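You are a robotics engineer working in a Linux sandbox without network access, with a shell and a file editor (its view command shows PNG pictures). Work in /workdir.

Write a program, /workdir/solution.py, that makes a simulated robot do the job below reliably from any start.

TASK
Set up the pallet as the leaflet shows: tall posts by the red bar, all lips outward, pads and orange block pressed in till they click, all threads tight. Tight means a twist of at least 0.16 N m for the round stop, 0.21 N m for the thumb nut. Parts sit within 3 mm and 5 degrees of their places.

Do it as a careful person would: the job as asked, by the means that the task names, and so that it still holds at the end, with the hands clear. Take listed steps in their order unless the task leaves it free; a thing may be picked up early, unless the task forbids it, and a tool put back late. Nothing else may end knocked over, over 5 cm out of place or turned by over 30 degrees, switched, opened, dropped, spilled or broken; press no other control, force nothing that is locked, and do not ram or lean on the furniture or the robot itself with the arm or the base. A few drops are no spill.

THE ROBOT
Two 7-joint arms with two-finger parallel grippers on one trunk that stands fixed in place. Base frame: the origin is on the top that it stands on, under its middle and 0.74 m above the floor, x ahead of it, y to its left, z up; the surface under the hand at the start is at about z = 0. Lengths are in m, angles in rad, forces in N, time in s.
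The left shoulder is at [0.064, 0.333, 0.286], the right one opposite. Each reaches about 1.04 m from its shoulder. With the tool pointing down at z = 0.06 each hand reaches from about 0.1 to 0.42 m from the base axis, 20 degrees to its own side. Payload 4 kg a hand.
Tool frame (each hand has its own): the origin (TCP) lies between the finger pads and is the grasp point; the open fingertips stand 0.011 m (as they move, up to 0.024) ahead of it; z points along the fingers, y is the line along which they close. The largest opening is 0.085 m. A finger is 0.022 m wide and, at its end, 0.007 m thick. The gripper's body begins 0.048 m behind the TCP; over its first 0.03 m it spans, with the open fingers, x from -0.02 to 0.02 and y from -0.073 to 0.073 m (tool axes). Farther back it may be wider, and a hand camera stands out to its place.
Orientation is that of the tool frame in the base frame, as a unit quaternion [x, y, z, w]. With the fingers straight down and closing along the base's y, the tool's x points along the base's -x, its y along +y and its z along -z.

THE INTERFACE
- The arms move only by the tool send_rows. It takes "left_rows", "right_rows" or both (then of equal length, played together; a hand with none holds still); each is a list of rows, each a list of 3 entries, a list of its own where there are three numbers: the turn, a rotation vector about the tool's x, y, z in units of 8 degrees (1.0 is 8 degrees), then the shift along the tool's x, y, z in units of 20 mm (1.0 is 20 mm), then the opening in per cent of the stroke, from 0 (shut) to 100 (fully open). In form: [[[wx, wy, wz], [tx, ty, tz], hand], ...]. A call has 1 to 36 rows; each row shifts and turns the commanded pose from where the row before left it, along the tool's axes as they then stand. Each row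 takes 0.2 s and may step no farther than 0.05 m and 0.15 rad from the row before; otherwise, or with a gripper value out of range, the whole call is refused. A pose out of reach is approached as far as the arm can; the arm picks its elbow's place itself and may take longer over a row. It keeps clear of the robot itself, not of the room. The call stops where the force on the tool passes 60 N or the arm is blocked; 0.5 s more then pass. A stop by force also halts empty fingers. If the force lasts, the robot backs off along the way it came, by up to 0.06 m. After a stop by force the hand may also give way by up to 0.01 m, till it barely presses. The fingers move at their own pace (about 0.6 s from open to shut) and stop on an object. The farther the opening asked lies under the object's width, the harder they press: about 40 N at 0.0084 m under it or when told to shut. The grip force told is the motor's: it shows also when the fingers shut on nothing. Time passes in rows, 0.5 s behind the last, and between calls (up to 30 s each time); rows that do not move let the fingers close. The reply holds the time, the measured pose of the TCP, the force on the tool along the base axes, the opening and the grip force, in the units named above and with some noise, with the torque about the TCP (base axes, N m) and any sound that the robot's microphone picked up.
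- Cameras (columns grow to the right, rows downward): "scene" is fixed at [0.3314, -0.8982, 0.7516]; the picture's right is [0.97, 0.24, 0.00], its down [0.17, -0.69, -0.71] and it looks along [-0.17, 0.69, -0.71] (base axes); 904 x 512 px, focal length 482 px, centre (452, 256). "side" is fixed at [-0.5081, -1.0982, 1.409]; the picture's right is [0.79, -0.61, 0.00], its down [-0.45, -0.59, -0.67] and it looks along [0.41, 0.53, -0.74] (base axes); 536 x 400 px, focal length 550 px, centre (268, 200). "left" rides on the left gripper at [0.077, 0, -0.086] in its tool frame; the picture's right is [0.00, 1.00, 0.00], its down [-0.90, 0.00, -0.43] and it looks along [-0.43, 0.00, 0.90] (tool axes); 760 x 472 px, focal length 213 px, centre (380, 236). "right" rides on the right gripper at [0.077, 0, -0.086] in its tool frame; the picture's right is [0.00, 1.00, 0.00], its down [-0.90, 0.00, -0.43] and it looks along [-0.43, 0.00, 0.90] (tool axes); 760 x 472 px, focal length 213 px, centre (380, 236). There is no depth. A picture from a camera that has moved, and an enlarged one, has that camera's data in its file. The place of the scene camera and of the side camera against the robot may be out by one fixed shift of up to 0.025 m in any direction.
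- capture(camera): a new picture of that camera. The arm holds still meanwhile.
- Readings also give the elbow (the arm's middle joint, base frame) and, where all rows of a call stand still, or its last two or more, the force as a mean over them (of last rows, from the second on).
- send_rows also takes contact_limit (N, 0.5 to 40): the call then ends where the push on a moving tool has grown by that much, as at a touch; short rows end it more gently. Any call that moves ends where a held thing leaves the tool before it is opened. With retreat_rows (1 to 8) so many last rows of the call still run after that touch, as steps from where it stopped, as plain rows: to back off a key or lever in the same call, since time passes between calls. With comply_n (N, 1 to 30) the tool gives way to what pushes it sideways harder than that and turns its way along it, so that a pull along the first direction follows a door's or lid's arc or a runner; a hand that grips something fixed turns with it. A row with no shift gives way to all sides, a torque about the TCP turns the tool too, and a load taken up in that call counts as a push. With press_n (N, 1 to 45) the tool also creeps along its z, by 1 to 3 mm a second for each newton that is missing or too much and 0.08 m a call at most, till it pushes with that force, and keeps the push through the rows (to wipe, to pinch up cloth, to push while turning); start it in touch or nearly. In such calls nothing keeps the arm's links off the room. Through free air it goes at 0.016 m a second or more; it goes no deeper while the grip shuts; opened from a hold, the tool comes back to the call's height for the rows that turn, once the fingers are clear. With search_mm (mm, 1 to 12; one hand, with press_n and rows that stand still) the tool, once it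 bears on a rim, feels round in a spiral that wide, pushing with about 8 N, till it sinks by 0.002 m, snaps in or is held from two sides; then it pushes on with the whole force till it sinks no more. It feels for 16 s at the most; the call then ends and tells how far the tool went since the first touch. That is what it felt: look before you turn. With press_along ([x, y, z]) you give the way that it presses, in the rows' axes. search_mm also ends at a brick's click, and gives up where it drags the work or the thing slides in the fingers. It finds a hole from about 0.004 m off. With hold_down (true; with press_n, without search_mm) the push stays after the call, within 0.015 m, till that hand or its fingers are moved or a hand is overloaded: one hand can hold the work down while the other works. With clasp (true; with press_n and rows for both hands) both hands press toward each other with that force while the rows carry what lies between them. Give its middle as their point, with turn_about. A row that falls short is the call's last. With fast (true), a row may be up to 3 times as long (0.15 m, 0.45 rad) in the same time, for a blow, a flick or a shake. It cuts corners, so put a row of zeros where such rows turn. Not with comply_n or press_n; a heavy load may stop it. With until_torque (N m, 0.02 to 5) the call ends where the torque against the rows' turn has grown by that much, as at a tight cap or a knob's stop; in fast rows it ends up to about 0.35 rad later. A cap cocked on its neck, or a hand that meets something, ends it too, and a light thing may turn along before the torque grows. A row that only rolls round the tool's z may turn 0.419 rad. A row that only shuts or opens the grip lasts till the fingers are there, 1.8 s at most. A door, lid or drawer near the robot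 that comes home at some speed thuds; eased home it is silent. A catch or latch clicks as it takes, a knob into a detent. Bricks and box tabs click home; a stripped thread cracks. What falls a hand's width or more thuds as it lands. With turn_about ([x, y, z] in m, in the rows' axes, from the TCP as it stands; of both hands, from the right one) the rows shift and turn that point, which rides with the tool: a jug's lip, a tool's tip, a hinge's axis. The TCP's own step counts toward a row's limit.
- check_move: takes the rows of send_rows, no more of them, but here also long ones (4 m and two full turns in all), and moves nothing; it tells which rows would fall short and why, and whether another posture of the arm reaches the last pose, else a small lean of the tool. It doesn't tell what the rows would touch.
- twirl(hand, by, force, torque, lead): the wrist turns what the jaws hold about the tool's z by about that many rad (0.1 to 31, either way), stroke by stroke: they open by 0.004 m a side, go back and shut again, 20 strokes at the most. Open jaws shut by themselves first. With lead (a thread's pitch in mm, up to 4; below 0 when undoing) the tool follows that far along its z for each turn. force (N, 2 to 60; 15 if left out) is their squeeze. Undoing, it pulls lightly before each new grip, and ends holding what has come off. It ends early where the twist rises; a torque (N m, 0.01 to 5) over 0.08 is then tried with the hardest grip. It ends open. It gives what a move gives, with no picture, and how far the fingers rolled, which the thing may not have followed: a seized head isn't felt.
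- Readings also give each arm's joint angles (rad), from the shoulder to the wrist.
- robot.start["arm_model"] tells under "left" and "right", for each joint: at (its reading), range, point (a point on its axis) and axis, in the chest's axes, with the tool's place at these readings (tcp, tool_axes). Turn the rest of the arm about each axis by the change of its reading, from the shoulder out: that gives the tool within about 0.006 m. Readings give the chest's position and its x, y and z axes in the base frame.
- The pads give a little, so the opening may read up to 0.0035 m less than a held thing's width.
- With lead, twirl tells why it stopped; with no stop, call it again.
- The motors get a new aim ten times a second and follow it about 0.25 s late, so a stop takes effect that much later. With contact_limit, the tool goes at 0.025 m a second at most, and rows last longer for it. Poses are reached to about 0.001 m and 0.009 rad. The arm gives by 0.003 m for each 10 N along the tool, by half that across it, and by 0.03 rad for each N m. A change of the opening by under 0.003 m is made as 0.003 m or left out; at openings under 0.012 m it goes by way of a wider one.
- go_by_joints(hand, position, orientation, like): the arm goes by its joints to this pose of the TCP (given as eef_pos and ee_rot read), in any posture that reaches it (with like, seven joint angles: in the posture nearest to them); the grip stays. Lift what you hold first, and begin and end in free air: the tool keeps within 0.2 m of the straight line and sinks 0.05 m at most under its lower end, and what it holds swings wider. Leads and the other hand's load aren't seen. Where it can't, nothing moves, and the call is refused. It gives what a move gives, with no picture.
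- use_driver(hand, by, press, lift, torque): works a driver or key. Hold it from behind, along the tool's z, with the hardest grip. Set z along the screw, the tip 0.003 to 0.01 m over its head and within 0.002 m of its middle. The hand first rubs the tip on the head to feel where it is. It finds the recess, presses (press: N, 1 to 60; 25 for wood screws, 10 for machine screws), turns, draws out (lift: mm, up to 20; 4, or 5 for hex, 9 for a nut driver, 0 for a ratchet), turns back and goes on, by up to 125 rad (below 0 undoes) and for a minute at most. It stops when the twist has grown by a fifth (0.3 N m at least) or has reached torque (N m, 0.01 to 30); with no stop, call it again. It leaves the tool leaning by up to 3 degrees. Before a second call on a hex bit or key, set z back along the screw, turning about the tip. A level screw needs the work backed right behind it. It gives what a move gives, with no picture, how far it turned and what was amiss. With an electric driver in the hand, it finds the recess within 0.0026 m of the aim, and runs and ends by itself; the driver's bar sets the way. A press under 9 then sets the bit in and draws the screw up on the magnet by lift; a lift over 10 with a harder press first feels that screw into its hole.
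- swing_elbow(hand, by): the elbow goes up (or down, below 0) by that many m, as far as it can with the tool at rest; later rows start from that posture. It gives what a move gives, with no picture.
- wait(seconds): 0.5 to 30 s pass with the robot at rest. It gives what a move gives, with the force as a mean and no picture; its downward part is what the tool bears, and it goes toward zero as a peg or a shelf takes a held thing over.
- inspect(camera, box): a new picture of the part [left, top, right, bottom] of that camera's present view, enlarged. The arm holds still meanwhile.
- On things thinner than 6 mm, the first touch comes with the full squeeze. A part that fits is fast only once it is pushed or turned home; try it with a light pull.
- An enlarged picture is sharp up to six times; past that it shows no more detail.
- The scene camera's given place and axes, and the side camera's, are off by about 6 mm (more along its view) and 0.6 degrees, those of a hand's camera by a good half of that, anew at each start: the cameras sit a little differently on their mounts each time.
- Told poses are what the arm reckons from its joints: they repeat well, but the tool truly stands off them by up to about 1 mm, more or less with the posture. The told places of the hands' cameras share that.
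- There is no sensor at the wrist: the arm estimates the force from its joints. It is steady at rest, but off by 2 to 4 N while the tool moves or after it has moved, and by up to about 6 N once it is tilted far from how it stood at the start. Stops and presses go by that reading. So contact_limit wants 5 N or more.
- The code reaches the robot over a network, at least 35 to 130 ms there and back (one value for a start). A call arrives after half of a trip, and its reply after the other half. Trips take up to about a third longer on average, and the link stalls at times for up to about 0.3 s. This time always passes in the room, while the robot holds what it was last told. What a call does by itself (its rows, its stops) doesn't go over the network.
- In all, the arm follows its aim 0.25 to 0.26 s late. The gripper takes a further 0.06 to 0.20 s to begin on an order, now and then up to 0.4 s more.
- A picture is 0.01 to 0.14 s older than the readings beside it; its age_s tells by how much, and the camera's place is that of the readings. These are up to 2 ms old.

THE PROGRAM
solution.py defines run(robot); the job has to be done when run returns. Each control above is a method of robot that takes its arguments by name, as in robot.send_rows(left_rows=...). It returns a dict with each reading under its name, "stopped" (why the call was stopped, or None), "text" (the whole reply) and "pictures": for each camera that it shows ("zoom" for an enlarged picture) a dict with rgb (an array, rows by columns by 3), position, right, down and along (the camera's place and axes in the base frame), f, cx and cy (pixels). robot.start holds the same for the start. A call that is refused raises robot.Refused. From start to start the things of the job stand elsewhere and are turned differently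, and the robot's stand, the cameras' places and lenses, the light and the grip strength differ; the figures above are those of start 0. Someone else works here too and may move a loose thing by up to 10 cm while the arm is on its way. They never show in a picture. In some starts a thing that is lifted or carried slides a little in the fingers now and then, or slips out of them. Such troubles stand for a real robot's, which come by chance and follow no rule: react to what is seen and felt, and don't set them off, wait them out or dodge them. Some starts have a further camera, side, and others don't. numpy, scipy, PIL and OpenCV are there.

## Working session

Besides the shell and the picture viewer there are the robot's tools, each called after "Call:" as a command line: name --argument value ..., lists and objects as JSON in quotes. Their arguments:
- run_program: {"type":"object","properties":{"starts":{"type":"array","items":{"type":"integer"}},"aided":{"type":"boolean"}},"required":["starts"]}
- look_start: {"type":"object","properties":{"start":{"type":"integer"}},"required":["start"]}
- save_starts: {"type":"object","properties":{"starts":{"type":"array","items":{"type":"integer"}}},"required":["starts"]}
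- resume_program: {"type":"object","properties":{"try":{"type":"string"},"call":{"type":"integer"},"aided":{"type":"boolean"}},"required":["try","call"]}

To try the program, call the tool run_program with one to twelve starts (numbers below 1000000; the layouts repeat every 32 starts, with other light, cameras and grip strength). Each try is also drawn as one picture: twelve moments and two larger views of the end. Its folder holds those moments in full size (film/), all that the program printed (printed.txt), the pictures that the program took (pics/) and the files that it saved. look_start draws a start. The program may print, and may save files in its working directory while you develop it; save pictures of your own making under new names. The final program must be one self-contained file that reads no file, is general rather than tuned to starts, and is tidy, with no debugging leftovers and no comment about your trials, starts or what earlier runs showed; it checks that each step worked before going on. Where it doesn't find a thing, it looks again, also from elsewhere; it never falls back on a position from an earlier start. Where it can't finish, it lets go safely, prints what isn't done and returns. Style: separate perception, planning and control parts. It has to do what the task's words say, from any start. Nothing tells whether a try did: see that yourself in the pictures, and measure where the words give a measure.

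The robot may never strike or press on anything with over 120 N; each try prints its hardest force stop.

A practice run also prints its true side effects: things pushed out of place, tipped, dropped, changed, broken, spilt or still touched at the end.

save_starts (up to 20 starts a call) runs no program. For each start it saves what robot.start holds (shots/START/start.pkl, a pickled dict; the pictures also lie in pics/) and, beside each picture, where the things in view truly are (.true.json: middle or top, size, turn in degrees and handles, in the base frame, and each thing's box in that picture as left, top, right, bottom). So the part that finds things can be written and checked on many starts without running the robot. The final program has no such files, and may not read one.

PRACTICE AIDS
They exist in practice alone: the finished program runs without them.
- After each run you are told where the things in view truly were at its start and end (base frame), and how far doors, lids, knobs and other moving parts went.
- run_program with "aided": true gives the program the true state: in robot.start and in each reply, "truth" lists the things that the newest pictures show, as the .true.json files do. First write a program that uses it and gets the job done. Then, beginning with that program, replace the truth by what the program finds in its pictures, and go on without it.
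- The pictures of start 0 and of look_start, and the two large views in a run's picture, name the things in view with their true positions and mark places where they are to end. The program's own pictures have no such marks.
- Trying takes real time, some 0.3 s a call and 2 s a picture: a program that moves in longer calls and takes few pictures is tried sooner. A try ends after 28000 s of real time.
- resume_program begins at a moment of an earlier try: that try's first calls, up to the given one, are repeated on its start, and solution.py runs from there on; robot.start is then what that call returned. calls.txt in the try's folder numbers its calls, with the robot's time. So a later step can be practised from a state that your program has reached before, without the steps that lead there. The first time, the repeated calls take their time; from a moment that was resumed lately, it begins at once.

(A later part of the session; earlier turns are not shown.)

```bash
cd /workdir && ls && wc -l src/*.py && cat src/52_handle.py
```

```text
bak
exp
pics
runs
shots
solution.py
src
start0
tools
view
   220 src/00_base.py
    79 src/10_shapes.py
   130 src/11_parts.py
    89 src/20_kin.py
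    79 src/21_body.py
   238 src/30_view.py
    53 src/31_locate.py
   131 src/32_scene.py
   262 src/33_find.py
   137 src/40_space.py
    33 src/41_stance.py
   413 src/42_grasp.py
   188 src/50_control.py
   192 src/51_survey.py
   307 src/52_handle.py
   153 src/53_job.py
  2704 total


HARDEST = 60


@dataclass
class Load:
    """A part in a hand; grasp holds the tool's pose in the part's frame as it was last seen."""
    arm: Arm
    thing: Thing
    grasp: Grasps

    @property
    def width(self):
        return self.grasp.widths[0] * MM

    @property
    def pose(self):
        return self.arm.tool @ inverse(self.grasp.poses[0])

    def tool_for(self, T):
        return T @ self.grasp.poses[0]


class Handler:
    """The hands' skills: each checks that it worked, and raises Trouble if it did not."""

    def __init__(self, driver, lookout):
        self.driver, self.lookout, self.scene = driver, lookout, driver.scene
        self.load = None

    def pick(self, thing, reach, grasp):
        driver, arm, width, planned = self.driver, reach.arm, grasp.widths[0] * MM, thing.pose
        driver.take_turn(arm)
        driver.grip(arm, width + SLACK_MM * MM)
        driver.travel(arm, reach.drawn_back)
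        self.lookout.confirm(arm, thing)
        away, turned = thing.shape.difference(thing.pose, planned)
        if away > 3 * MM or turned > 0.12:
            raise Trouble(f"the {thing.kind} has shifted")
        tool = thing.pose @ inverse(planned) @ reach.tool
        driver.glide(arm, tool @ pose(-0.035 * Z), 0.05)
        stopped = driver.glide(arm, tool, 0.025, contact_limit=9)
        log("descent", stopped, (twist_between(tool, arm.tool) * 1e3).round(1), arm.force)
        if np.linalg.norm((tool - arm.tool)[:3, 3]) > 2.5 * MM:
            self._withdraw(arm)
            self.lookout.lose(thing)
        if not stopped:
            driver.aim(arm, tool)
        held = inverse(thing.pose) @ arm.tool
        driver.grip(arm, 0)
        log("gripped", thing.kind, round(arm.gap * 1e3, 1), arm.force, LAST[0][arm.side + "_finger_force"])
        self.load = Load(arm, thing, replace(grasp, poses=held[None]))
        if abs(arm.gap + MM - width) > 3.5 * MM:
            self.let_go()
            self.lookout.lose(thing)
        thing.base = None
        driver.glide(arm, shifted(arm.tool, 0.016 * Z), 0.03)
        self._still_held(driver.glide(arm, shifted(tool, RISE * Z)))
        self._look_at_load()

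    def _withdraw(self, arm, by=BACK_OFF):
        self.driver.glide(arm, arm.tool @ pose(-by * Z), 0.06)

    def let_go(self, back_off=BACK_OFF):
        load, self.load = self.load, None
        load.thing.pose = load.pose
        self.driver.grip(load.arm, load.arm.gap + 0.5 * SLACK_MM * MM)
        self.driver.grip(load.arm, load.width + SLACK_MM * MM)
        self._withdraw(load.arm, back_off)

    def _still_held(self, stopped=None):
        load = self.load
        load.thing.pose = load.pose
        if stopped:
            log("stopped", stopped, load.arm.gap)
            self.driver.settle()
        if load.arm.gap < 2 * MM:
            self.load = None
            self.lookout.lose(load.thing)
        if abs(load.arm.gap + MM - load.width) > 5 * MM:
            self.dump()

    def dump(self):
        """Lowers a part that is held in an unknown way till it touches the bench, and leaves it there."""
        load, self.load = self.load, None
        driver, arm, thing = self.driver, load.arm, load.thing
        hanging = rod((0, 0, 0), (0, 0, 0.02 + 1.6 * thing.shape.radius), 0.7 * thing.shape.radius, 1).skin(0.01)
        posture = plan_dump(self.scene, arm, thing)
        try:
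            driver.glide(arm, shifted(arm.tool, max(DUMP_HEIGHT - arm.tool[2, 3], 0) * Z))
            if posture is not None:
                driver.travel(arm, posture, np.concatenate([hand_skin(round(arm.gap / MM), 0.012), hanging]), [thing])
                driver.glide(arm, shifted(arm.tool, (0.032 - arm.tool[2, 3]) * Z), 0.012, contact_limit=5)
        finally:
            log("dumped at", eul(arm.tool))
            driver.grip(arm, 0.06)
            thing.pose = pose(arm.tool[:3, 3])
            self._withdraw(arm)
            self.lookout.lose(thing)

    def _look_at_load(self, *also):
        """Finds how the part now sits in the fingers; gives the picture, which also takes in the given points."""
        load, thing = self.load, self.load.thing
        self.driver.settle()
        self._still_held()
        view = self.driver.picture(load.arm, np.concatenate([thing.corners, *also]))
        T, score = in_hand(thing, load.arm.tool, load.arm.gap, view, self.scene)
        log("in hand", round(score, 2), view.number, (twist_between(inverse(load.arm.tool) @ thing.pose @ pose(axes=(inverse(thing.pose) @ load.arm.tool)[:3, :3]), inverse(load.arm.tool) @ T @ pose(axes=(inverse(thing.pose) @ load.arm.tool)[:3, :3])) * 1e3).round(1), round(load.arm.gap * 1e3, 1))
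        if score < 0.45:
            self.dump()
        thing.pose = T
        load.grasp = replace(load.grasp, poses=(inverse(T) @ load.arm.tool)[None])
        return view

    def _carry(self, posture):
        load = self.load
        part = apply(inverse(load.grasp.poses[0]), load.thing.shape.solids.skin(0.008))
        points = np.concatenate([hand_skin(int(load.grasp.widths[0]), 0.012), part])
        try:
            self.driver.travel(load.arm, posture, points, [load.thing])
        finally:
            self._still_held()

    def _bring(self, reach):
        """Carries the part to over where the reach sets it; gives that pose, or None if it has slid meanwhile."""
        load = self.load
        before = load.grasp.poses[0]
        self._carry(reach.raised)
        self._look_at_load()
        away, turned = load.thing.shape.difference(inverse(before), inverse(load.grasp.poses[0]))
        return reach.tool @ inverse(before) if away < 2.2 * MM and turned < 0.08 else None

    def hand_over(self, handover):
        """Gives the part to the other hand, unless it has slid on the way there."""
        driver, load, thing = self.driver, self.load, self.load.thing
        arm, grasp, width = handover.taker.arm, handover.grasp, handover.grasp.widths[0] * MM
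        if self._bring(handover.giver) is None:
            return
        driver.grip(arm, width + SLACK_MM * MM)
        driver.travel(arm, handover.taker.drawn_back)
        driver.glide(arm, thing.pose @ grasp.poses[0] @ pose(-0.04 * Z), 0.06)
        self._look_at_load()
        view = driver.picture(arm, thing.corners)
        T, score = track(thing, view, self.scene, OFFERED, frame(thing.middle - view.eye, view.pose[:3, 1]))
        log("offered", round(score, 2), view.number, (twist_between(thing.pose, T) * 1e3).round(1))
        tool = T @ grasp.poses[0]
        clear = score > 0.5 and hands_apart(load.grasp, grasp) > 1.5 * MM
        if clear and not driver.glide(arm, tool, 0.02, contact_limit=9):
            driver.aim(arm, tool)
            driver.grip(arm, 0)
        log("taken", round(arm.gap * 1e3, 1), (twist_between(tool, arm.tool) * 1e3).round(1), arm.force, load.arm.force)
        if abs(arm.gap + MM - width) > 3.5 * MM:
            driver.grip(arm, width + SLACK_MM * MM)
            self._withdraw(arm, HANDS_OFF)
            driver.park(arm)
            return
        self.let_go(HANDS_OFF)
        self.load = Load(arm, thing, replace(grasp, poses=(inverse(T) @ tool)[None]))
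        driver.take_turn(arm)
        self._look_at_load()

    def put_down(self, reach):
        """Sets the part on the bench; tells whether it did."""
        driver, arm, thing = self.driver, reach.arm, self.load.thing
        T = self._bring(reach)
        if T is None:
            return False
        tool = self.load.tool_for(T)
        driver.glide(arm, shifted(tool, 0.012 * Z))
        self._still_held(driver.glide(arm, tool, 0.012, contact_limit=6))
        log("put", (twist_between(tool, arm.tool) * 1e3).round(1), arm.force)
        self.let_go()
        thing.pose = shifted(thing.pose, -thing.corners[:, 2].min() * Z)
        self.lookout.confirm(arm, thing)
        return True

    def insert(self, reach, base, seat):
        """Puts the part into its seat on the base and lets go; tells whether it did."""
        driver, arm, load, thing = self.driver, reach.arm, self.load, self.load.thing
        kind, before = KINDS[thing.kind], base.pose
        T = self._bring(reach)
        if T is None:
            return False
        seat = thing.shape.twin_near(seat, inverse(before) @ T)
        around = apply(seat, ring(0.075, 0, 8)) * (1, 1, 0) - (base.pose[2, 3] - DECK_TOP) * Z
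        goal = self.lookout.locate(base, driver.picture(arm, apply(base.pose, around))) @ seat
        hover = (kind.entry + 5) * MM * Z
        try:
            for _ in range(3):
                self._still_held(driver.glide(arm, shifted(load.tool_for(goal), hover), 0.06))
                view = self._look_at_load(apply(base.pose, around))
                goal = self.lookout.locate(base, view) @ seat
                driver.aim(arm, shifted(load.tool_for(goal), hover - 2.5 * MM * Z))
                if self._lower(goal, kind):
                    self.let_go()
                    return True
            raise Trouble(f"the {thing.kind} does not go in")
        finally:
            if self.load:
                driver.glide(arm, shifted(arm.tool, 0.04 * Z))

    def _lower(self, goal, kind):
        """Presses the part down, feeling for the hole if need be; tells whether it went in."""
        driver, arm, load = self.driver, self.load.arm, self.load
        bias, driver.heard = float(np.clip(arm.force[2], -4, 6)), ""

        def press(force, **options):
            for _ in range(6):
                z = arm.tool[2, 3]
                stopped = driver.press(arm, force + bias, **options)
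                self._still_held(stopped)
                log("press", force, options, "off", ((load.pose - goal)[:3, 3] * 1e3).round(1), arm.force, driver.heard, stopped)
                if z - arm.tool[2, 3] < 0.5 * MM or arm.force[2] > 0.8 * force + bias or options:
                    break
            return (load.pose - goal)[2, 3] / MM - kind.sunk

        if press(7) > 1 and press(9, search_mm=4) > 3.5 and not driver.clicked:
            return False
        heights = [press(force) for force in (20, 30) if kind.clicks and not driver.clicked]
        return not heights or driver.clicked or heights[-1] < 1

    def push_home(self, thing):
        """Presses on a part with the shut fingers; gives how far its top then is over where it was thought to be."""
        driver, reach = self.driver, plan_push(self.scene, thing)
        if reach is None:
            raise Trouble(f"the {thing.kind} cannot be pressed")
        arm = reach.arm
        driver.take_turn(arm)
        driver.grip(arm, 0)
        driver.travel(arm, reach.raised)
        driver.glide(arm, shifted(reach.tool, 0.008 * Z), 0.06)
        for force in (8, 22, 35):
            if force < 30 or not driver.clicked:
                driver.press(arm, force, 10)
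                log("push", force, ((arm.tool - reach.tool)[:3, 3] * 1e3).round(1), arm.force, driver.heard)
        over = (arm.tool - reach.tool)[2, 3]
        self._withdraw(arm)
        return over

    def shove(self, thing):
        """Pushes a part that cannot be gripped to where there is more room; it then has to be found anew."""
        driver, plan = self.driver, plan_shove(self.scene, thing)
        log("shove", plan and (eul(plan[0].tool), plan[1]))
        if plan:
            reach, way = plan
            arm = reach.arm
            driver.take_turn(arm)
            driver.grip(arm, 0)
            driver.travel(arm, reach.raised)
            if not driver.glide(arm, reach.tool, 0.025, contact_limit=7):
                driver.glide(arm, shifted(reach.tool, way), 0.015, contact_limit=7)
                driver.glide(arm, shifted(arm.tool, -0.1 * way))
            driver.glide(arm, shifted(arm.tool, RISE * Z))
        self.lookout.lose(thing)

    def height_over(self, arm, thing, base, seat):
        """How far a part stands over its seat, if it is on it at all; the scene follows."""
        around = apply(base.pose @ seat, ring(0.075, 0, 8)) * (1, 1, 0) + DECK_TOP * Z
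        view = self.driver.picture(arm, np.concatenate([around, thing.corners]))
        goal = self.lookout.locate(base, view) @ seat
        T, score = on_seat(thing, goal, view, self.scene)
        log("on seat", thing.kind, round(score, 2), view.number, (twist_between(goal, T) * 1e3).round(1))
        if score < 0.42:
            self.lookout.lose(thing)
        height = max((T - goal)[2, 3], 0)
        thing.pose = base.pose @ shifted(seat, height * Z)
        return height, goal

    def screw(self, thing, base, seat):
        """Turns a part down its stud till it is tight; gives the arm that did."""
        driver, kind = self.driver, KINDS[thing.kind]
        plan = plan_turning(self.scene, thing, base.pose @ seat)
        if plan is None:
            raise Trouble(f"the {thing.kind} cannot be turned")
        arm, posture, tool, stroke = plan
        grip = inverse(base.pose @ seat) @ tool
        driver.take_turn(arm)
        driver.grip(arm, (kind.pinches[0][1] + 16) * MM)
        driver.travel(arm, posture)
        height, goal = self.height_over(arm, thing, base, seat)
        tool, proof = goal @ grip, kind.tight + 0.09
        driver.glide(arm, shifted(tool, 0.04 * Z))
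        driver.glide(arm, tool, 0.025, contact_limit=9)
        driver.aim(arm, tool)

        def bears(torque, force, angle, longest):
            """Turns by up to that angle; tells whether the twist then rose to the torque."""
            by = min(stroke, longest)
            for _ in range(int(angle / by) + 1):
                stopped = driver.twirl(arm, by=by, force=force, torque=torque, lead=kind.pitch)
                log("twirl", str(stopped)[:26], torque, force, ((arm.tool - tool)[:3, 3] * 1e3).round(1), round(angle_between(arm.tool, tool), 2), round(arm.gap * 1e3, 1), driver.heard)
                if arm.gap < 0.01:
                    break
                driver.glide(arm, tool, 0.05)
                if "rose to the torque" in str(stopped):
                    return True
            return False

        bears(proof, 18, 2 * np.pi * height / (kind.pitch * MM), np.inf)
        tight = bears(proof, HARDEST, 7 * np.pi, 1.3)
        if tight:
            bears(2 * proof, HARDEST, 2, 1.1)
        self._withdraw(arm)
        if not tight:
            raise Trouble(f"the {thing.kind} does not get tight")
        return arm
```

```bash
cd /workdir && cat src/53_job.py && cat exp/res.py && cat exp/full.py && head -c 1500 exp/state61.py
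```

```text
# =============================================================================
# The job
# =============================================================================

# The leaflet's steps: the kind of part and its seat on the deck (mm, and the turn that puts a lip outward).
DECK_STEPS = [("block", (-8, 0, 0), 0),
              ("bar", (-128, 0, 10), 0),
              ("nut", (-128, 28, 20), 0), ("nut", (-128, -28, 20), 0),
              ("stop", (112, 0, 0), 0),
              ("tall post", (-68, 56, 0), 0), ("tall post", (-68, -56, 0), np.pi),
              ("short post", (52, 56, 0), 0), ("short post", (52, -56, 0), np.pi)]
PAD_SEATS = {"tall post": pose((0, -3 * MM, 52 * MM)), "short post": pose((0, -3 * MM, 30 * MM))}


class Job:
    """Works through the leaflet's steps, and sets right what goes wrong on the way."""

    def __init__(self, robot):
        self.driver = Driver(robot)
        self.scene, self.lookout = self.driver.scene, Lookout(self.driver)
        self.handler = Handler(self.driver, self.lookout)

    def todo(self):
        """The parts that are not mounted."""
        return [name for name, kind in KINDS.items()
                for _ in range(kind.count - sum(bool(thing.base) for thing in self.scene.of_kind(name)))]

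    def do(self):
        self._survey()
        for _ in range(2 * len(self.todo())):
            self._step(*self._next_step())
            if not self.todo() and self._still_whole():
                return

    def _still_whole(self):
        """Looks the finished pallet over, and tells whether every part is still on it."""
        self.lookout.review(self.scene.deck.middle, radius=0.13, distance=0.28)
        return not self.todo()

    def _next_step(self):
        """The first seat that is still to be filled: the kind of part, what it goes on, and its pose on that."""
        scene = self.scene
        steps = [(kind, scene.deck, pose(np.array(place) * MM, rot(angle * Z))) for kind, place, angle in DECK_STEPS]
        steps += [("pad", post, seat) for kind, seat in PAD_SEATS.items() for post in scene.of_kind(kind)]
        return next(step for step in steps if not any(thing.base for thing in self._seated(*step)))

    def _survey(self):
        for _ in range(2):
            try:
                return self.lookout.survey()
            except Trouble as trouble:
                log("TROUBLE survey", trouble)
                self.lookout.forget()
        self.lookout.survey()

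    def _step(self, kind, base, seat):
        """Mounts one part, unless an earlier step turns out to be undone."""
        shunned, unsure, jammed, todo = [], None, False, self.todo()
        self.driver.heard = ""
        log("=====", kind)
        for _ in range(16):
            try:
                self._unload()
                if unsure is not None or self.scene.missing():
                    self.lookout.review(base.middle if unsure is None else unsure)
                    unsure = None
                if self.todo() != todo:
                    return
                seated = [] if jammed else self._seated(kind, base, seat)
                thing = seated[0] if seated else self._move(kind, base, seat, shunned)
                jammed = False
                if thing and self._fasten(thing, base, seat):
                    return
                if thing:
                    jammed = not KINDS[kind].pitch
                    self.lookout.lose(thing)
            except Trouble as trouble:
                log("TROUBLE", kind, trouble)
                unsure = unsure if trouble.place is None else trouble.place
        raise Trouble(f"the {kind} could not be mounted")

    def _seated(self, kind, base, seat):
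        """The parts that stand on that seat."""
        offsets = {thing: thing.shape.difference(thing.pose, base.pose @ seat) for thing in self.scene.of_kind(kind)}
        play = (KINDS[kind].sunk + 4) * MM
        return [thing for thing, (away, turned) in offsets.items() if away < play and turned < 0.15]

    def _move(self, kind, base, seat, shunned):
        """Picks a part up and takes it one leg of its route; gives it if it is then on the seat."""
        thing, route, leg = next_leg(self.scene, kind, base.pose @ seat, shunned)
        if not route:
            return self.handler.shove(thing)
        reach, grasp, _ = leg
        shunned.append((reach.arm, reach.tool))
        self.handler.pick(thing, reach, grasp)
        for _ in range(6):
            load = self.handler.load
            reach, is_seat = route.second_leg(load.arm, load.grasp)
            if reach is None:
                break
            if isinstance(reach, Handover):
                self.handler.hand_over(reach)
            elif self.handler.insert(reach, base, seat) if is_seat else self.handler.put_down(reach):
                return thing if is_seat else None
        raise Trouble(f"the {kind} cannot be set down as it is held")

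    def _fasten(self, thing, base, seat):
        """Screws or presses a part home on its seat; tells whether it then is."""
        driver, handler, kind = self.driver, self.handler, KINDS[thing.kind]
        height, _ = handler.height_over(driver.working, thing, base, seat)
        if kind.pitch:
            height, _ = handler.height_over(handler.screw(thing, base, seat), thing, base, seat)
        elif kind.clicks and not driver.clicked or height > 1.5 * MM:
            felt = height + handler.push_home(thing)
            height = max(felt, handler.height_over(driver.working, thing, base, seat)[0])
        if height > 2.2 * MM and not (kind.clicks and driver.clicked):
            return False
        thing.pose, thing.base = base.pose @ thing.shape.twin_near(seat, inverse(base.pose) @ thing.pose), base
        return True

    def _unload(self):
        """Sets down whatever is still held."""
        for attempt in range(4):
            load = self.handler.load
            if load:
                reach, _ = Route(self.scene, load.thing, None).second_leg(load.arm, load.grasp)
                if reach is None or attempt == 3:
                    self.handler.dump()
                self.handler.put_down(reach)

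    def clear(self):
        """Lets go, and takes both hands away."""
        with contextlib.suppress(Trouble):
            self._unload()
        with contextlib.suppress(Trouble):
            if self.handler.load:
                self.handler.dump()
        for arm in self.driver.arms:
            with contextlib.suppress(Trouble):
                self.driver.park(arm)


def run(robot):
    job = Job(robot)
    for work in (job.do, job.clear):
        try:
            work()
        except Exception as trouble:
            log(traceback.format_exc())
            print(f"Stopped: {trouble}.")
    print(f"Not mounted: {', '.join(job.todo())}." if job.todo() else "The pallet is set up.")
_dinit=Driver.__init__
def _dinit1(self,robot):
    pics={c:robot.capture(camera=c) for c in SIDES}
    robot.start=dict(robot.wait(seconds=0.5),arm_model=STATE['arm_model'],pictures={c:pics[c]['pictures'][c] for c in SIDES}); robot.start['chest position']=STATE['chest']
    _dinit(self,robot)
Driver.__init__=_dinit1
def _survey1(self):
    sc=self.scene; sc.bench=np.array(STATE['bench']); sc.doubt=0.01; sc.unexplored=0
    for c in SIDES: self.driver.mounts[c].error=np.array(STATE['mounts'][c])
    sc.things=[Thing(k,(SHAPES[k] if k in SHAPES else LARGE[k][0]),np.array(T)) for k,T in STATE['things']]
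    for t in sc.things:
        if t.kind in('block','bar','nut') and t.pose[2,3]>0.02 and sc.deck.solids.distance(t.middle[None]*(1,1,0)+0.02*Z)[0]<0: t.base=sc.deck
    self.lookout.review(np.array([0.4,-0.34,0.19]))
Job._survey=_survey1
_step0=Job._step
def _step1(self,*a):
    _step0(self,*a); raise Trouble('enough')
Job._step=_step1
_run0=run
JOB=[]
_init0=Job.__init__
def _init1(self,robot): _init0(self,robot); JOB.append(self)
Job.__init__=_init1
def run(robot):
    try: _run0(robot)
    except Exception: log(traceback.format_exc()); print('CRASH')
    finally:
        sc=JOB[0].scene; log('end',resource.getrusage(0).ru_maxrss//1024,'MB cpu',round(time.process_time())); dump(robot,things=[(t.kind,t.pose,t.score) for t in sc.things],bench=sc.bench)
STATE={'arm_model': {'left': {'at': [0.61662, 0.7847, -0.1199, 0.73967, 0.08465, 1.62071, 2.44433], 'range': [[-3.05433, 3.05433], [-2.19911, 2.19911], [-3.05433, 3.05433], [0.03491, 2.53073], [-3.05433, 3.05433], [-2.04204, 2.04204], [-3.05433, 3.05433]], 'point': [[0.06, 0.33, -0.1283], [0.0631, 0.3344, 0.0], [0.1881, 0.2536, 0.1489], [0.3052, 0.1628, 0.2983], [0.4607, 0.0242, 0.3092], [0.5417, -0.0439, 0.3145], [0.5415, -0.044, 0.147]], 'axis': [[0.0, 0.0, -1.0], [0.5783, 0.8158, 0.0], [0.5765, -0.4087, 0.7076], [0.6432, 0.761, -0.0845], [0.7655, -0.6415, 0.0498], [0.6423, 0.7664, -0.0001], [-0.0001, 0.0, -1.0]], 'slides': [False, False, False, False, False, False, False], 'tcp': [0.5415, -0.044, 0.005], 'tool_axes': [[-1.0, 0.0003, 0.0001], [0.0003, 1.0, 0.0], [-0.0001, 0.0, -1.0]]}, 'right': {'at': [0.1967, 0.355, 0.75276, 1.66435, -0.25552, 1.22365, -2.52933], 'range': [[-3.05433, 3.05433], [-2.19911, 2.19911], [-3.05433, 3.05433], [0.03491, 2.53073], [-3.05433, 3.05433], [-2.04204, 2.04204], [-3.05433, 3.05433]],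 'point': [[0.06, -0.33, -0.1283], [0.0611, -0.3353, 0.0], [0.134, -0.3272, 0.1973], [0.2089, -0.3076, 0.393], [0.3723, -0.4149, 0.3206], [0.4539, -0.472, 0.2846], [0.454, -0.4719, 0.1171]], 'axis': [[0.0, 0.0, 1.0], [-0.1955, 0.9807, 0.0], [-0.341, -0.068, -0.9376], [0.486, 0.841, -0.2377], [-0.7694, 0.5407, 0.3402], [0.575, 0.8182, -0.0001], [0.0, 0.0, 1.0]], 'slides': [False, False, False, False, False, False, False], 'tcp': [0.454, -0.4719, -0.0249], 'tool_
```

```bash
cd /workdir && cat src/51_survey.py && cat src/31_locate.py && cat src/50_control.py
```

```text
class Lookout:
    """Finds the things on the bench with the hands' cameras, and keeps the scene true."""

    def __init__(self, driver):
        self.driver, self.scene = driver, driver.scene

    def survey(self):
        """Finds the room, the large things and then every part."""
        driver, scene = self.driver, self.scene
        scene.bench = find_bench(list(driver.first_views.values()))
        for arm in driver.arms:
            driver.glide(arm, shifted(arm.tool, max(scene.unexplored + 0.05 - arm.tool[2, 3], 0) * Z))
        ground, views = scene.ground(0.05, 0.04), []
        for arm in driver.arms:
            self._overlook([arm], ground, views, 3)
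        scene.bench, scene.doubt = fit(BENCH_TOP, scene.bench, views, (40, 25, 15, 8), LEVEL, doubt=2 * MM)[0], 0.01
        self._add_large(["leaflet"], views)
        self._add_large(["deck"], views)
        scene.unexplored = 0.1
        self._calibrate(views)
        self._add_large(["pad board", "post holder"], views)
        self._complete(scene.ground(0.005, 0.01), views)

    def forget(self):
        """Drops all that a survey has found."""
        for arm in self.driver.arms:
            with contextlib.suppress(Trouble):
                self.driver.park(arm)
        self.scene.forget()
        for mount in self.driver.mounts.values():
            mount.error = np.eye(4)

    def _overlook(self, arms, ground, views, count, distance=0.5):
        """Adds views of the ground from some places, each in enlarged quarters."""
        for _ in range(count):
            arm = self.driver.stand(arms, ground, views, distance)
            size = self.driver.first_views[arm.side].size
            pixels = self.driver.pixels(arm, ground)
            pixels = pixels[((pixels > 0) & (pixels < size)).all(1)]
            quarters = (pixels > size / 2) @ (1, 2) * (np.ptp(pixels, axis=0) > 0.55 * size).any()
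            views += [self.driver.zoom(arm, pixels[quarters == k], 25) for k in range(4) if (quarters == k).sum() > 4]

    def _add_large(self, kinds, views):
        for _ in range(4):
            while kinds:
                found = [find_large(kind, views, self.scene) for kind in kinds]
                thing = max(found, key=lambda thing: thing.score * thing.shape.radius)
                log("large", thing.kind, round(thing.score, 2), eul(thing.pose))
                if thing.score < 0.36:
                    break
                self.scene.things.append(thing)
                kinds.remove(thing.kind)
            if not kinds:
                return
            self._overlook(self.driver.arms, thing.outline, views, 1)
            self._overlook(self.driver.arms, self.scene.ground(0.05, 0.04), views, 1)
        raise Trouble(f"the {kinds[0]} was not found")

    def _calibrate(self, views):
        """Learns how each hand's camera sits, from the deck as it looks from several sides."""
        driver, deck = self.driver, self.scene.deck
        targets = apply(deck.pose, DECK.points[DECK.points[:, 2] > -MM][::12]) + MM * Z
        slack = (0.02, 0.02, 0.7 * MM, 0.001, 0.001, 0.5)
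        for arm in sorted(driver.arms, key=lambda arm: arm is not driver.working):
            close = []
            for _ in range(4):
                driver.stand([arm], targets, close, 0.26, variety=0.7)
                close.append(driver.picture(arm, deck.corners))
            deck.pose, score = fit(DECK, deck.pose, close, (9, 6, 4, 3, 2, 1.2, 0.8, 0.6), slack,
                                   doubt=0.35 * MM, mount=driver.mounts[arm.side])
            log("calibrated", eul(deck.pose), round(score, 2), (twist_between(np.eye(4), driver.mounts[arm.side].error) * 1e3).round(1))
            if score < 0.6:
                raise Trouble("the deck does not look as it should")
            deck.pose = pose((*deck.pose[:2, 3], DECK_TOP), frame(Z, deck.pose[:3, 1]))
            views.extend(close)

    def _complete(self, ground, views):
        """Finds the parts that are missing from the scene: on that ground, then anywhere."""
        scene = self.scene
        for attempt in range(7):
            spots = find_spots(scene.missing(), ground, views, scene, attempt)
            log("spots", [(s.colour, (s.place * 1e3).round().astype(int).tolist()) for s in spots])
            self._study(spots)
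            views += [view for spot in spots for view in spot.views]
            self._identify([spot for spot in spots if len(spot.views) >= 2], max(SURE - 0.06 * attempt, 0.58))
            if not scene.missing():
                scene.unexplored = 0
                return
            if attempt:
                ground = scene.ground(0.005, 0.01)
            self._overlook(self.driver.arms, ground[::len(ground) // 300 + 1] + 5 * MM * Z, views, 2, 0.4)
        raise Trouble(f"not found: {', '.join(scene.missing())}")

    def _study(self, spots):
        """Takes close views of each spot from several sides."""
        for _ in range(4 + len(spots)):
            wanted = [spot for spot in spots if len(spot.views) < 3]
            if not wanted:
                break
            earlier = [view for spot in wanted for view in spot.views]
            arm = self.driver.stand(self.driver.arms, np.array([spot.place for spot in wanted]), earlier, 0.3)
            eye = (arm.tool @ CAMERA)[:3, 3]
            screens = (self.scene.screens() + self.scene.robot()).clear_of(eye)
            for spot in spots:
                size = max(shape.radius for shape in SHAPES.values() if shape.colour == spot.colour)
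                around = spot.place + np.concatenate([ring(size, 0, 8), [size * Z, 0 * Z]])
                pixels = self.driver.pixels(arm, around)
                near, clear = np.linalg.norm(spot.place - eye) < 0.42, screens.hide(around, eye).mean() < 0.35
                framed = self.driver.first_views[arm.side].inside(pixels).mean() > 0.7
                if len(spot.views) < 5 and near and clear and framed:
                    spot.views.append(self.driver.zoom(arm, pixels))

    def _identify(self, spots, least):
        """Adds the parts that lie at the spots to the scene, the surest first."""
        scene, found = self.scene, []
        for spot in spots:
            kinds = [kind for kind in dict.fromkeys(scene.missing()) if SHAPES[kind].colour == spot.colour]
            found.append(recognise(spot, kinds, scene))
            log("found", found[-1].kind, round(found[-1].score, 2), eul(found[-1].pose), [v.number for v in spot.views])
        for thing in sorted(found, key=by_score, reverse=True):
            is_new = scene.bulk().distance(thing.middle[None])[0] > 0
            if thing.score > least and thing.kind in scene.missing() and is_new:
                scene.things.append(thing)

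    def review(self, place, radius=0.22, distance=0.38):
        """Looks over the surroundings of a place, and finds again whatever has left its own."""
        driver, scene = self.driver, self.scene
        for arm in driver.arms:
            driver.park(arm)
        scene.unexplored = 0.1
        ground, views = scene.around(place, radius), []
        self._overlook(driver.arms, ground[::len(ground) // 200 + 1], views, 2, distance)
        for thing in [thing for thing in scene.things if thing.kind in LARGE]:
            if unmatched(thing, views, scene):
                self._overlook(driver.arms, thing.outline, views, 2)
            if unmatched(thing, views, scene):
                self._find_again(thing, views)
        for thing in [thing for thing in scene.things if thing.kind in KINDS]:
            if unmatched(thing, views, scene) if thing.base else any(gone(thing, view, scene) for view in views):
                log("gone", thing.kind)
                scene.remove(thing)
        self._complete(ground, views)

    def _find_again(self, thing, views):
        """Finds a large thing that has been moved, with what is mounted on it."""
        scene = self.scene
        load = [thing] + [other for other in scene.things if thing is scene.deck and other.base]
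        scene.things[:] = [other for other in scene.things if other not in load]
        try:
            self._add_large([thing.kind], views)
            T = scene.things.pop().pose
        finally:
            scene.things += load
        scene.move(thing, T)

    def confirm(self, arm, thing):
        """From close by, checks that nothing has been moved, and finds a part's pose exactly."""
        driver, scene = self.driver, self.scene
        whole = driver.zoom(arm, np.array([(0, 0), driver.first_views[arm.side].size]))
        missed = [other for other in scene.loose() if gone(other, whole, scene)]
        if missed:
            self.lose(missed[0])
        view = driver.picture(arm, thing.corners)
        T, score = track(thing, view, scene, RESTING)
        log("confirm", thing.kind, round(score, 2), view.number, (twist_between(thing.pose, T) * 1e3).round(1))
        if score < 0.6:
            self.lose(thing)
        thing.pose = T

    def lose(self, thing):
        if thing.kind in KINDS:
            self.scene.remove(thing)
        raise Trouble(f"the {thing.kind} is not where it was", thing.middle)

    def locate(self, base, view):
        """The pose of the deck or of a post on it as that view shows it; the scene follows."""
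        scene, deck = self.scene, self.scene.deck
        T, score = track_deck(view, scene)
        log("locate deck", round(score, 2), view.number, (twist_between(deck.pose, T) * 1e3).round(1))
        if score < 0.5:
            self.lose(deck)
        scene.move(deck, T)
        seen = T
        if base is not deck:
            seen, score = track(base, view, scene, MOUNTED, reach=2)
            log("locate post", round(score, 2), (twist_between(base.pose, seen) * 1e3).round(1))
        scene.move(deck, pose((*T[:2, 3], DECK_TOP), frame(Z, T[:3, 1])))
        if score < 0.45:
            self.lose(base)
        return seen


class Patch:
    """A small picture, aimed straight at a place, of how well each pixel speaks for a colour."""

    def __init__(self, view, image, shape, place, play, cells=14):
        self.eye, self.cell = view.eye, shape.radius / cells
        self.axes = frame(place - view.eye, view.pose[:3, 1])
        self.range = np.linalg.norm(place - view.eye)
        self.half, self.margin = cells + 3, int(play / self.cell) + 2
        steps = (np.arange(2 * (2 * (self.half + self.margin) + 1)) / 2 - self.half - self.margin - 0.25) * self.cell
        points = place + steps[None, :, None] * self.axes[:, 0] + steps[:, None, None] * self.axes[:, 1]
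        evidence = 2 * view.sample(image, view.project(points)[0]) - 1
        evidence[~view.sees(points.reshape(-1, 3)).reshape(evidence.shape)] = 0
        self.evidence = cv2.resize(evidence, None, fx=0.5, fy=0.5, interpolation=cv2.INTER_AREA)

    def flat(self, points):
        local = (points - self.eye) @ self.axes
        return local[..., :2] / local[..., 2:] * self.range / self.cell

    def scores(self, hulls, shifts):
        """The evidence within the outline of the hulls, for each of the shifts of flat()."""
        stencil = np.zeros((2 * self.half + 1,) * 2, np.uint8)
        for hull in hulls:
            outline = cv2.convexHull(np.round((self.flat(hull) + self.half) * 16).astype(np.int32))
            cv2.fillConvexPoly(stencil, outline, 1, shift=4)
        sums = cv2.matchTemplate(self.evidence, stencil.astype(np.float32), cv2.TM_CCORR)
        cell = np.clip(np.round(shifts).astype(int) + self.margin, 0, 2 * self.margin)
        return sums[cell[:, 1], cell[:, 0]] * self.cell ** 2


def likely_poses(shape, shown, place, orientations, play, floor, count):
    """The poses near a place and over a floor, in the given orientations, whose outlines take in most of the colour."""
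    patches = [Patch(view, image, shape, place, 1.6 * play) for view, image in shown]
    steps = np.linspace(-play, play, 2 * min(int(play / patches[0].cell), 7) + 1)
    places = place + np.stack(np.meshgrid(steps, steps, steps), -1).reshape(-1, 3)
    shifts = [patch.flat(places) for patch in patches]
    hulls = [corners - shape.middle for corners in shape.solids.grown(-0.4 * patches[0].cell).corners()]
    found = []
    for R in orientations:
        turned = [hull @ R.T + place for hull in hulls]
        total = sum(patch.scores(turned, shift) for patch, shift in zip(patches, shifts))
        lowest = min(((shape.corners - shape.middle) @ R[2]).min(), (hulls[0] @ R[2]).min() - floor)
        total[places[:, 2] + lowest < -2.5 * MM] = -1
        best = total.argmax()
        found.append((total[best], pose(places[best] - R @ shape.middle, R)))
    poses = []
    for _, T in sorted(found, key=lambda item: -item[0]):
        if all(shape.difference(T, other)[1] > 0.45 for other in poses):
            poses.append(T)
        if len(poses) == count:
            break
    return poses


# =============================================================================
# Control
# =============================================================================

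ROW_TURN, ROW_SHIFT, ROW_TIME, MOST_ROWS = np.radians(8), 0.02, 0.2, 36


class Trouble(Exception):
    """A step did not go as planned; place is where things may no longer be as the scene has them."""

    def __init__(self, what, place=None):
        super().__init__(what)
        self.place = place


class Driver:
    """Moves the arms, takes their pictures, and keeps their state up to date."""

    def __init__(self, robot):
        self.robot, self.rng = robot, np.random.default_rng(0)
        start = robot.start
        self.arms = [Arm(side, Kinematics(start["arm_model"][side], start["chest position"])) for side in SIDES]
        self.scene = Scene(self.arms)
        self.asked = {arm: STROKE for arm in self.arms}
        self.mounts = {name: Mount() for name in start["pictures"]}
        self.heard, self.settled, self.working = "", True, None
        self._read(start)
        self.first_views = {name: self._view(name, picture) for name, picture in start["pictures"].items()}

    def _read(self, reply):
        for arm in self.arms:
            arm.q = np.array(reply[f"{arm.side}_joint angles"])
            arm.tool = pose(reply[f"{arm.side}_eef_pos"], Rotation.from_quat(reply[f"{arm.side}_ee_rot"]).as_matrix())
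            arm.gap = reply[f"{arm.side}_finger_gap"]
            arm.force = np.array(reply.get(f"{arm.side}_mean force", reply[f"{arm.side}_force"]))
        self.heard += str(reply.get("heard", ""))
        self.settled = False
        return reply.get("stopped")

    def _order(self, control, **arguments):
        """Calls one of the robot's controls, and tells why it was stopped, if it was."""
        try:
            return self._read(getattr(self.robot, control)(**arguments))
        except self.robot.Refused as refusal:
            raise Trouble(f"{control} was refused: {refusal}") from None

    @property
    def clicked(self):
        return "snap" in self.heard or "click" in self.heard

    def _view(self, camera, picture):
        return View(picture, self.mounts[camera], self.scene.robot().clear_of(picture["position"]))

    def settle(self):
        if not self.settled:
            self._order("wait", seconds=0.5)
            self.settled = True

    def pixels(self, arm, points):
        """Where points lie in the whole picture of a hand's camera."""
        lens = self.first_views[arm.side]
        local = apply(inverse(arm.tool @ CAMERA @ lens.mount.error), points)
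        return lens.centre + lens.f * local[:, :2] / np.maximum(local[:, 2:], 0.01)

    def zoom(self, arm, pixels, spare=8):
        """An enlarged picture that takes in those pixels."""
        self.settle()
        size = self.first_views[arm.side].size
        low, high = np.clip(pixels.min(0) - spare, 0, size), np.clip(pixels.max(0) + spare, 0, size)
        half = size / 2 * max(((high - low) / size).max(), 1 / 6)
        middle = np.clip((low + high) / 2, half, size - half)
        corners = np.round(np.concatenate([middle - half, middle + half])).astype(int).tolist()
        return self._view(arm.side, self.robot.inspect(camera=arm.side, box=corners)["pictures"]["zoom"])

    def picture(self, arm, points):
        self.settle()
        return self.zoom(arm, self.pixels(arm, points))

    def row(self, arm, step=np.eye(4)):
        twist, opening = twist_between(np.eye(4), step), np.clip(100 * self.asked[arm] / STROKE, 0, 100)
        return [(twist[3:] / ROW_TURN).tolist(), (twist[:3] / ROW_SHIFT).tolist(), float(opening)]

    def rows(self, arm, start, end, speed):
        count = max(np.linalg.norm((end - start)[:3, 3]) / (ROW_TIME * speed), angle_between(start, end) / 0.13)
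        way = between(start, end, np.linspace(0, 1, int(count) + 2))
        return [self.row(arm, step) for step in inverse(way[:-1]) @ way[1:]]

    def send(self, arm, rows, **options):
        """Plays the rows, and tells why they were stopped, if they were."""
        for k in range(0, len(rows), MOST_ROWS):
            stopped = self._order("send_rows", **{f"{arm.side}_rows": rows[k:k + MOST_ROWS]}, **options)
            if stopped:
                return stopped
        return None

    def glide(self, arm, target, speed=0.1, **options):
        return self.send(arm, self.rows(arm, arm.tool, target, speed), **options)

    def aim(self, arm, target):
        """Takes up the last bit of the way to a pose."""
        for _ in range(2):
            if np.linalg.norm((target - arm.tool)[:3, 3]) > 0.3 * MM or angle_between(arm.tool, target) > 0.006:
                self.glide(arm, target, 0.03)

    def press(self, arm, force, rows=8, **options):
        """Presses straight down."""
        down = (-arm.tool[2, :3]).tolist()
        stopped = self.send(arm, [self.row(arm)] * rows, press_n=force, press_along=down, **options)
        if "passed its limit" in str(stopped):
            raise Trouble(f"the {arm.side} hand was knocked", arm.tool[:3, 3])
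        return stopped

    def twirl(self, arm, **options):
        stopped = self._order("twirl", hand=arm.side, **options)
        self.asked[arm] = arm.gap
        return stopped

    def grip(self, arm, gap):
        self.asked[arm] = gap
        self.send(arm, [self.row(arm)])

    def travel(self, arm, goal, points=None, load=()):
        """Goes by the joints to a posture, round whatever is in the way."""
        points = hand_skin(round(arm.gap / MM), 0.012) if points is None else points
        target = arm.kinematics.forward(goal[None])[0]
        for attempt in range(5):
            way = self.scene.space(arm, *load).path(goal, points, self.rng, laden=bool(load) and not attempt)
            if way and all(self._hop(arm, posture) for posture in way):
                return
            log("off the way", way is None)
            if attempt and not way:
                break
            if np.linalg.norm((target - arm.tool)[:3, 3]) < 5 * MM and angle_between(target, arm.tool) < 0.03:
                return
        raise Trouble(f"no way for the {arm.side} arm")

    def _hop(self, arm, goal):
        """One straight move of the joints, halved till the tool keeps near its line; tells whether it got there."""
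        tools = arm.kinematics.forward(np.linspace(arm.q, goal, 9))
        places = tools[:, :3, 3]
        if (np.linalg.norm(places - np.linspace(places[0], places[-1], 9), axis=1).max() > 0.08
                or places[:, 2].min() < places[[0, -1], 2].min() - 0.02 or np.abs(goal - arm.q)[:6].max() > 1.5):
            return self._hop(arm, (arm.q + goal) / 2) and self._hop(arm, goal)
        log("from", arm.q.round(2), "to", goal.round(2))
        try:
            stopped = self._order("go_by_joints", hand=arm.side, position=places[-1].tolist(), like=goal.tolist(),
                                  orientation=Rotation.from_matrix(tools[-1, :3, :3]).as_quat().tolist())
        except Trouble as trouble:
            log("refused", str(trouble)[25:200], arm.side, arm.q.round(2), goal.round(2), eul(arm.tool), eul(tools[-1]))
            stopped = self._trace(arm, goal)
        log("hop", arm.side, "dq", np.abs(arm.q - goal).max().round(2), "dp", (np.linalg.norm(arm.tool[:3, 3] - places[-1]) * 1e3).round(1), (arm.q - goal).round(1), stopped)
        if stopped:
            raise Trouble(f"the {arm.side} arm was stopped: {stopped}", arm.tool[:3, 3])
        return np.abs(arm.q - goal).max() < 0.35

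    def _trace(self, arm, goal):
        """Leads the tool by rows along the way that a straight move of the joints would take."""
        way = arm.kinematics.forward(np.linspace(arm.q, goal, int(np.abs(goal - arm.q).sum() / 0.08) + 2))
        return self.send(arm, [row for a, b in zip([arm.tool, *way[1:]], way[1:]) for row in self.rows(arm, a, b, 0.2)])

    def park(self, arm):
        """Takes an arm up and out of the way."""
        if np.abs(arm.q[:6] - PARKED).max() > 0.3:
            space, up = self.scene.space(arm), shifted(arm.tool, np.array([0, 0.03, 0.06])[:, None] * Z)
            room = space.hand_room(up, hand_skin(round(arm.gap / MM), 0.012))
            if arm.tool[2, 3] < 0.13 and len(space.glide(arm.q, up)) == 3 and room.min() >= min(room[0], 0.01):
                self.glide(arm, up[-1])
            self.travel(arm, arm.parked().q)

    def take_turn(self, arm):
        for other in self.arms:
            if other is not arm:
                self.park(other)
        self.working = arm

    def stand(self, arms, targets, earlier, distance, **options):
        """Takes the camera of one of the arms to where it sees the targets well, and tells which."""
        choices = [(worth * (1.6 if arm is self.working else 1), arm, posture) for arm in arms
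                   for worth, posture in stances(self.scene, arm, targets, earlier, distance, self.rng, **options)]
        for _, arm, posture in sorted(choices, key=lambda choice: -choice[0]):
            with contextlib.suppress(Trouble):
                self.take_turn(arm)
                self.travel(arm, posture)
                self.settle()
                return arm
        raise Trouble("no place to look from")
```

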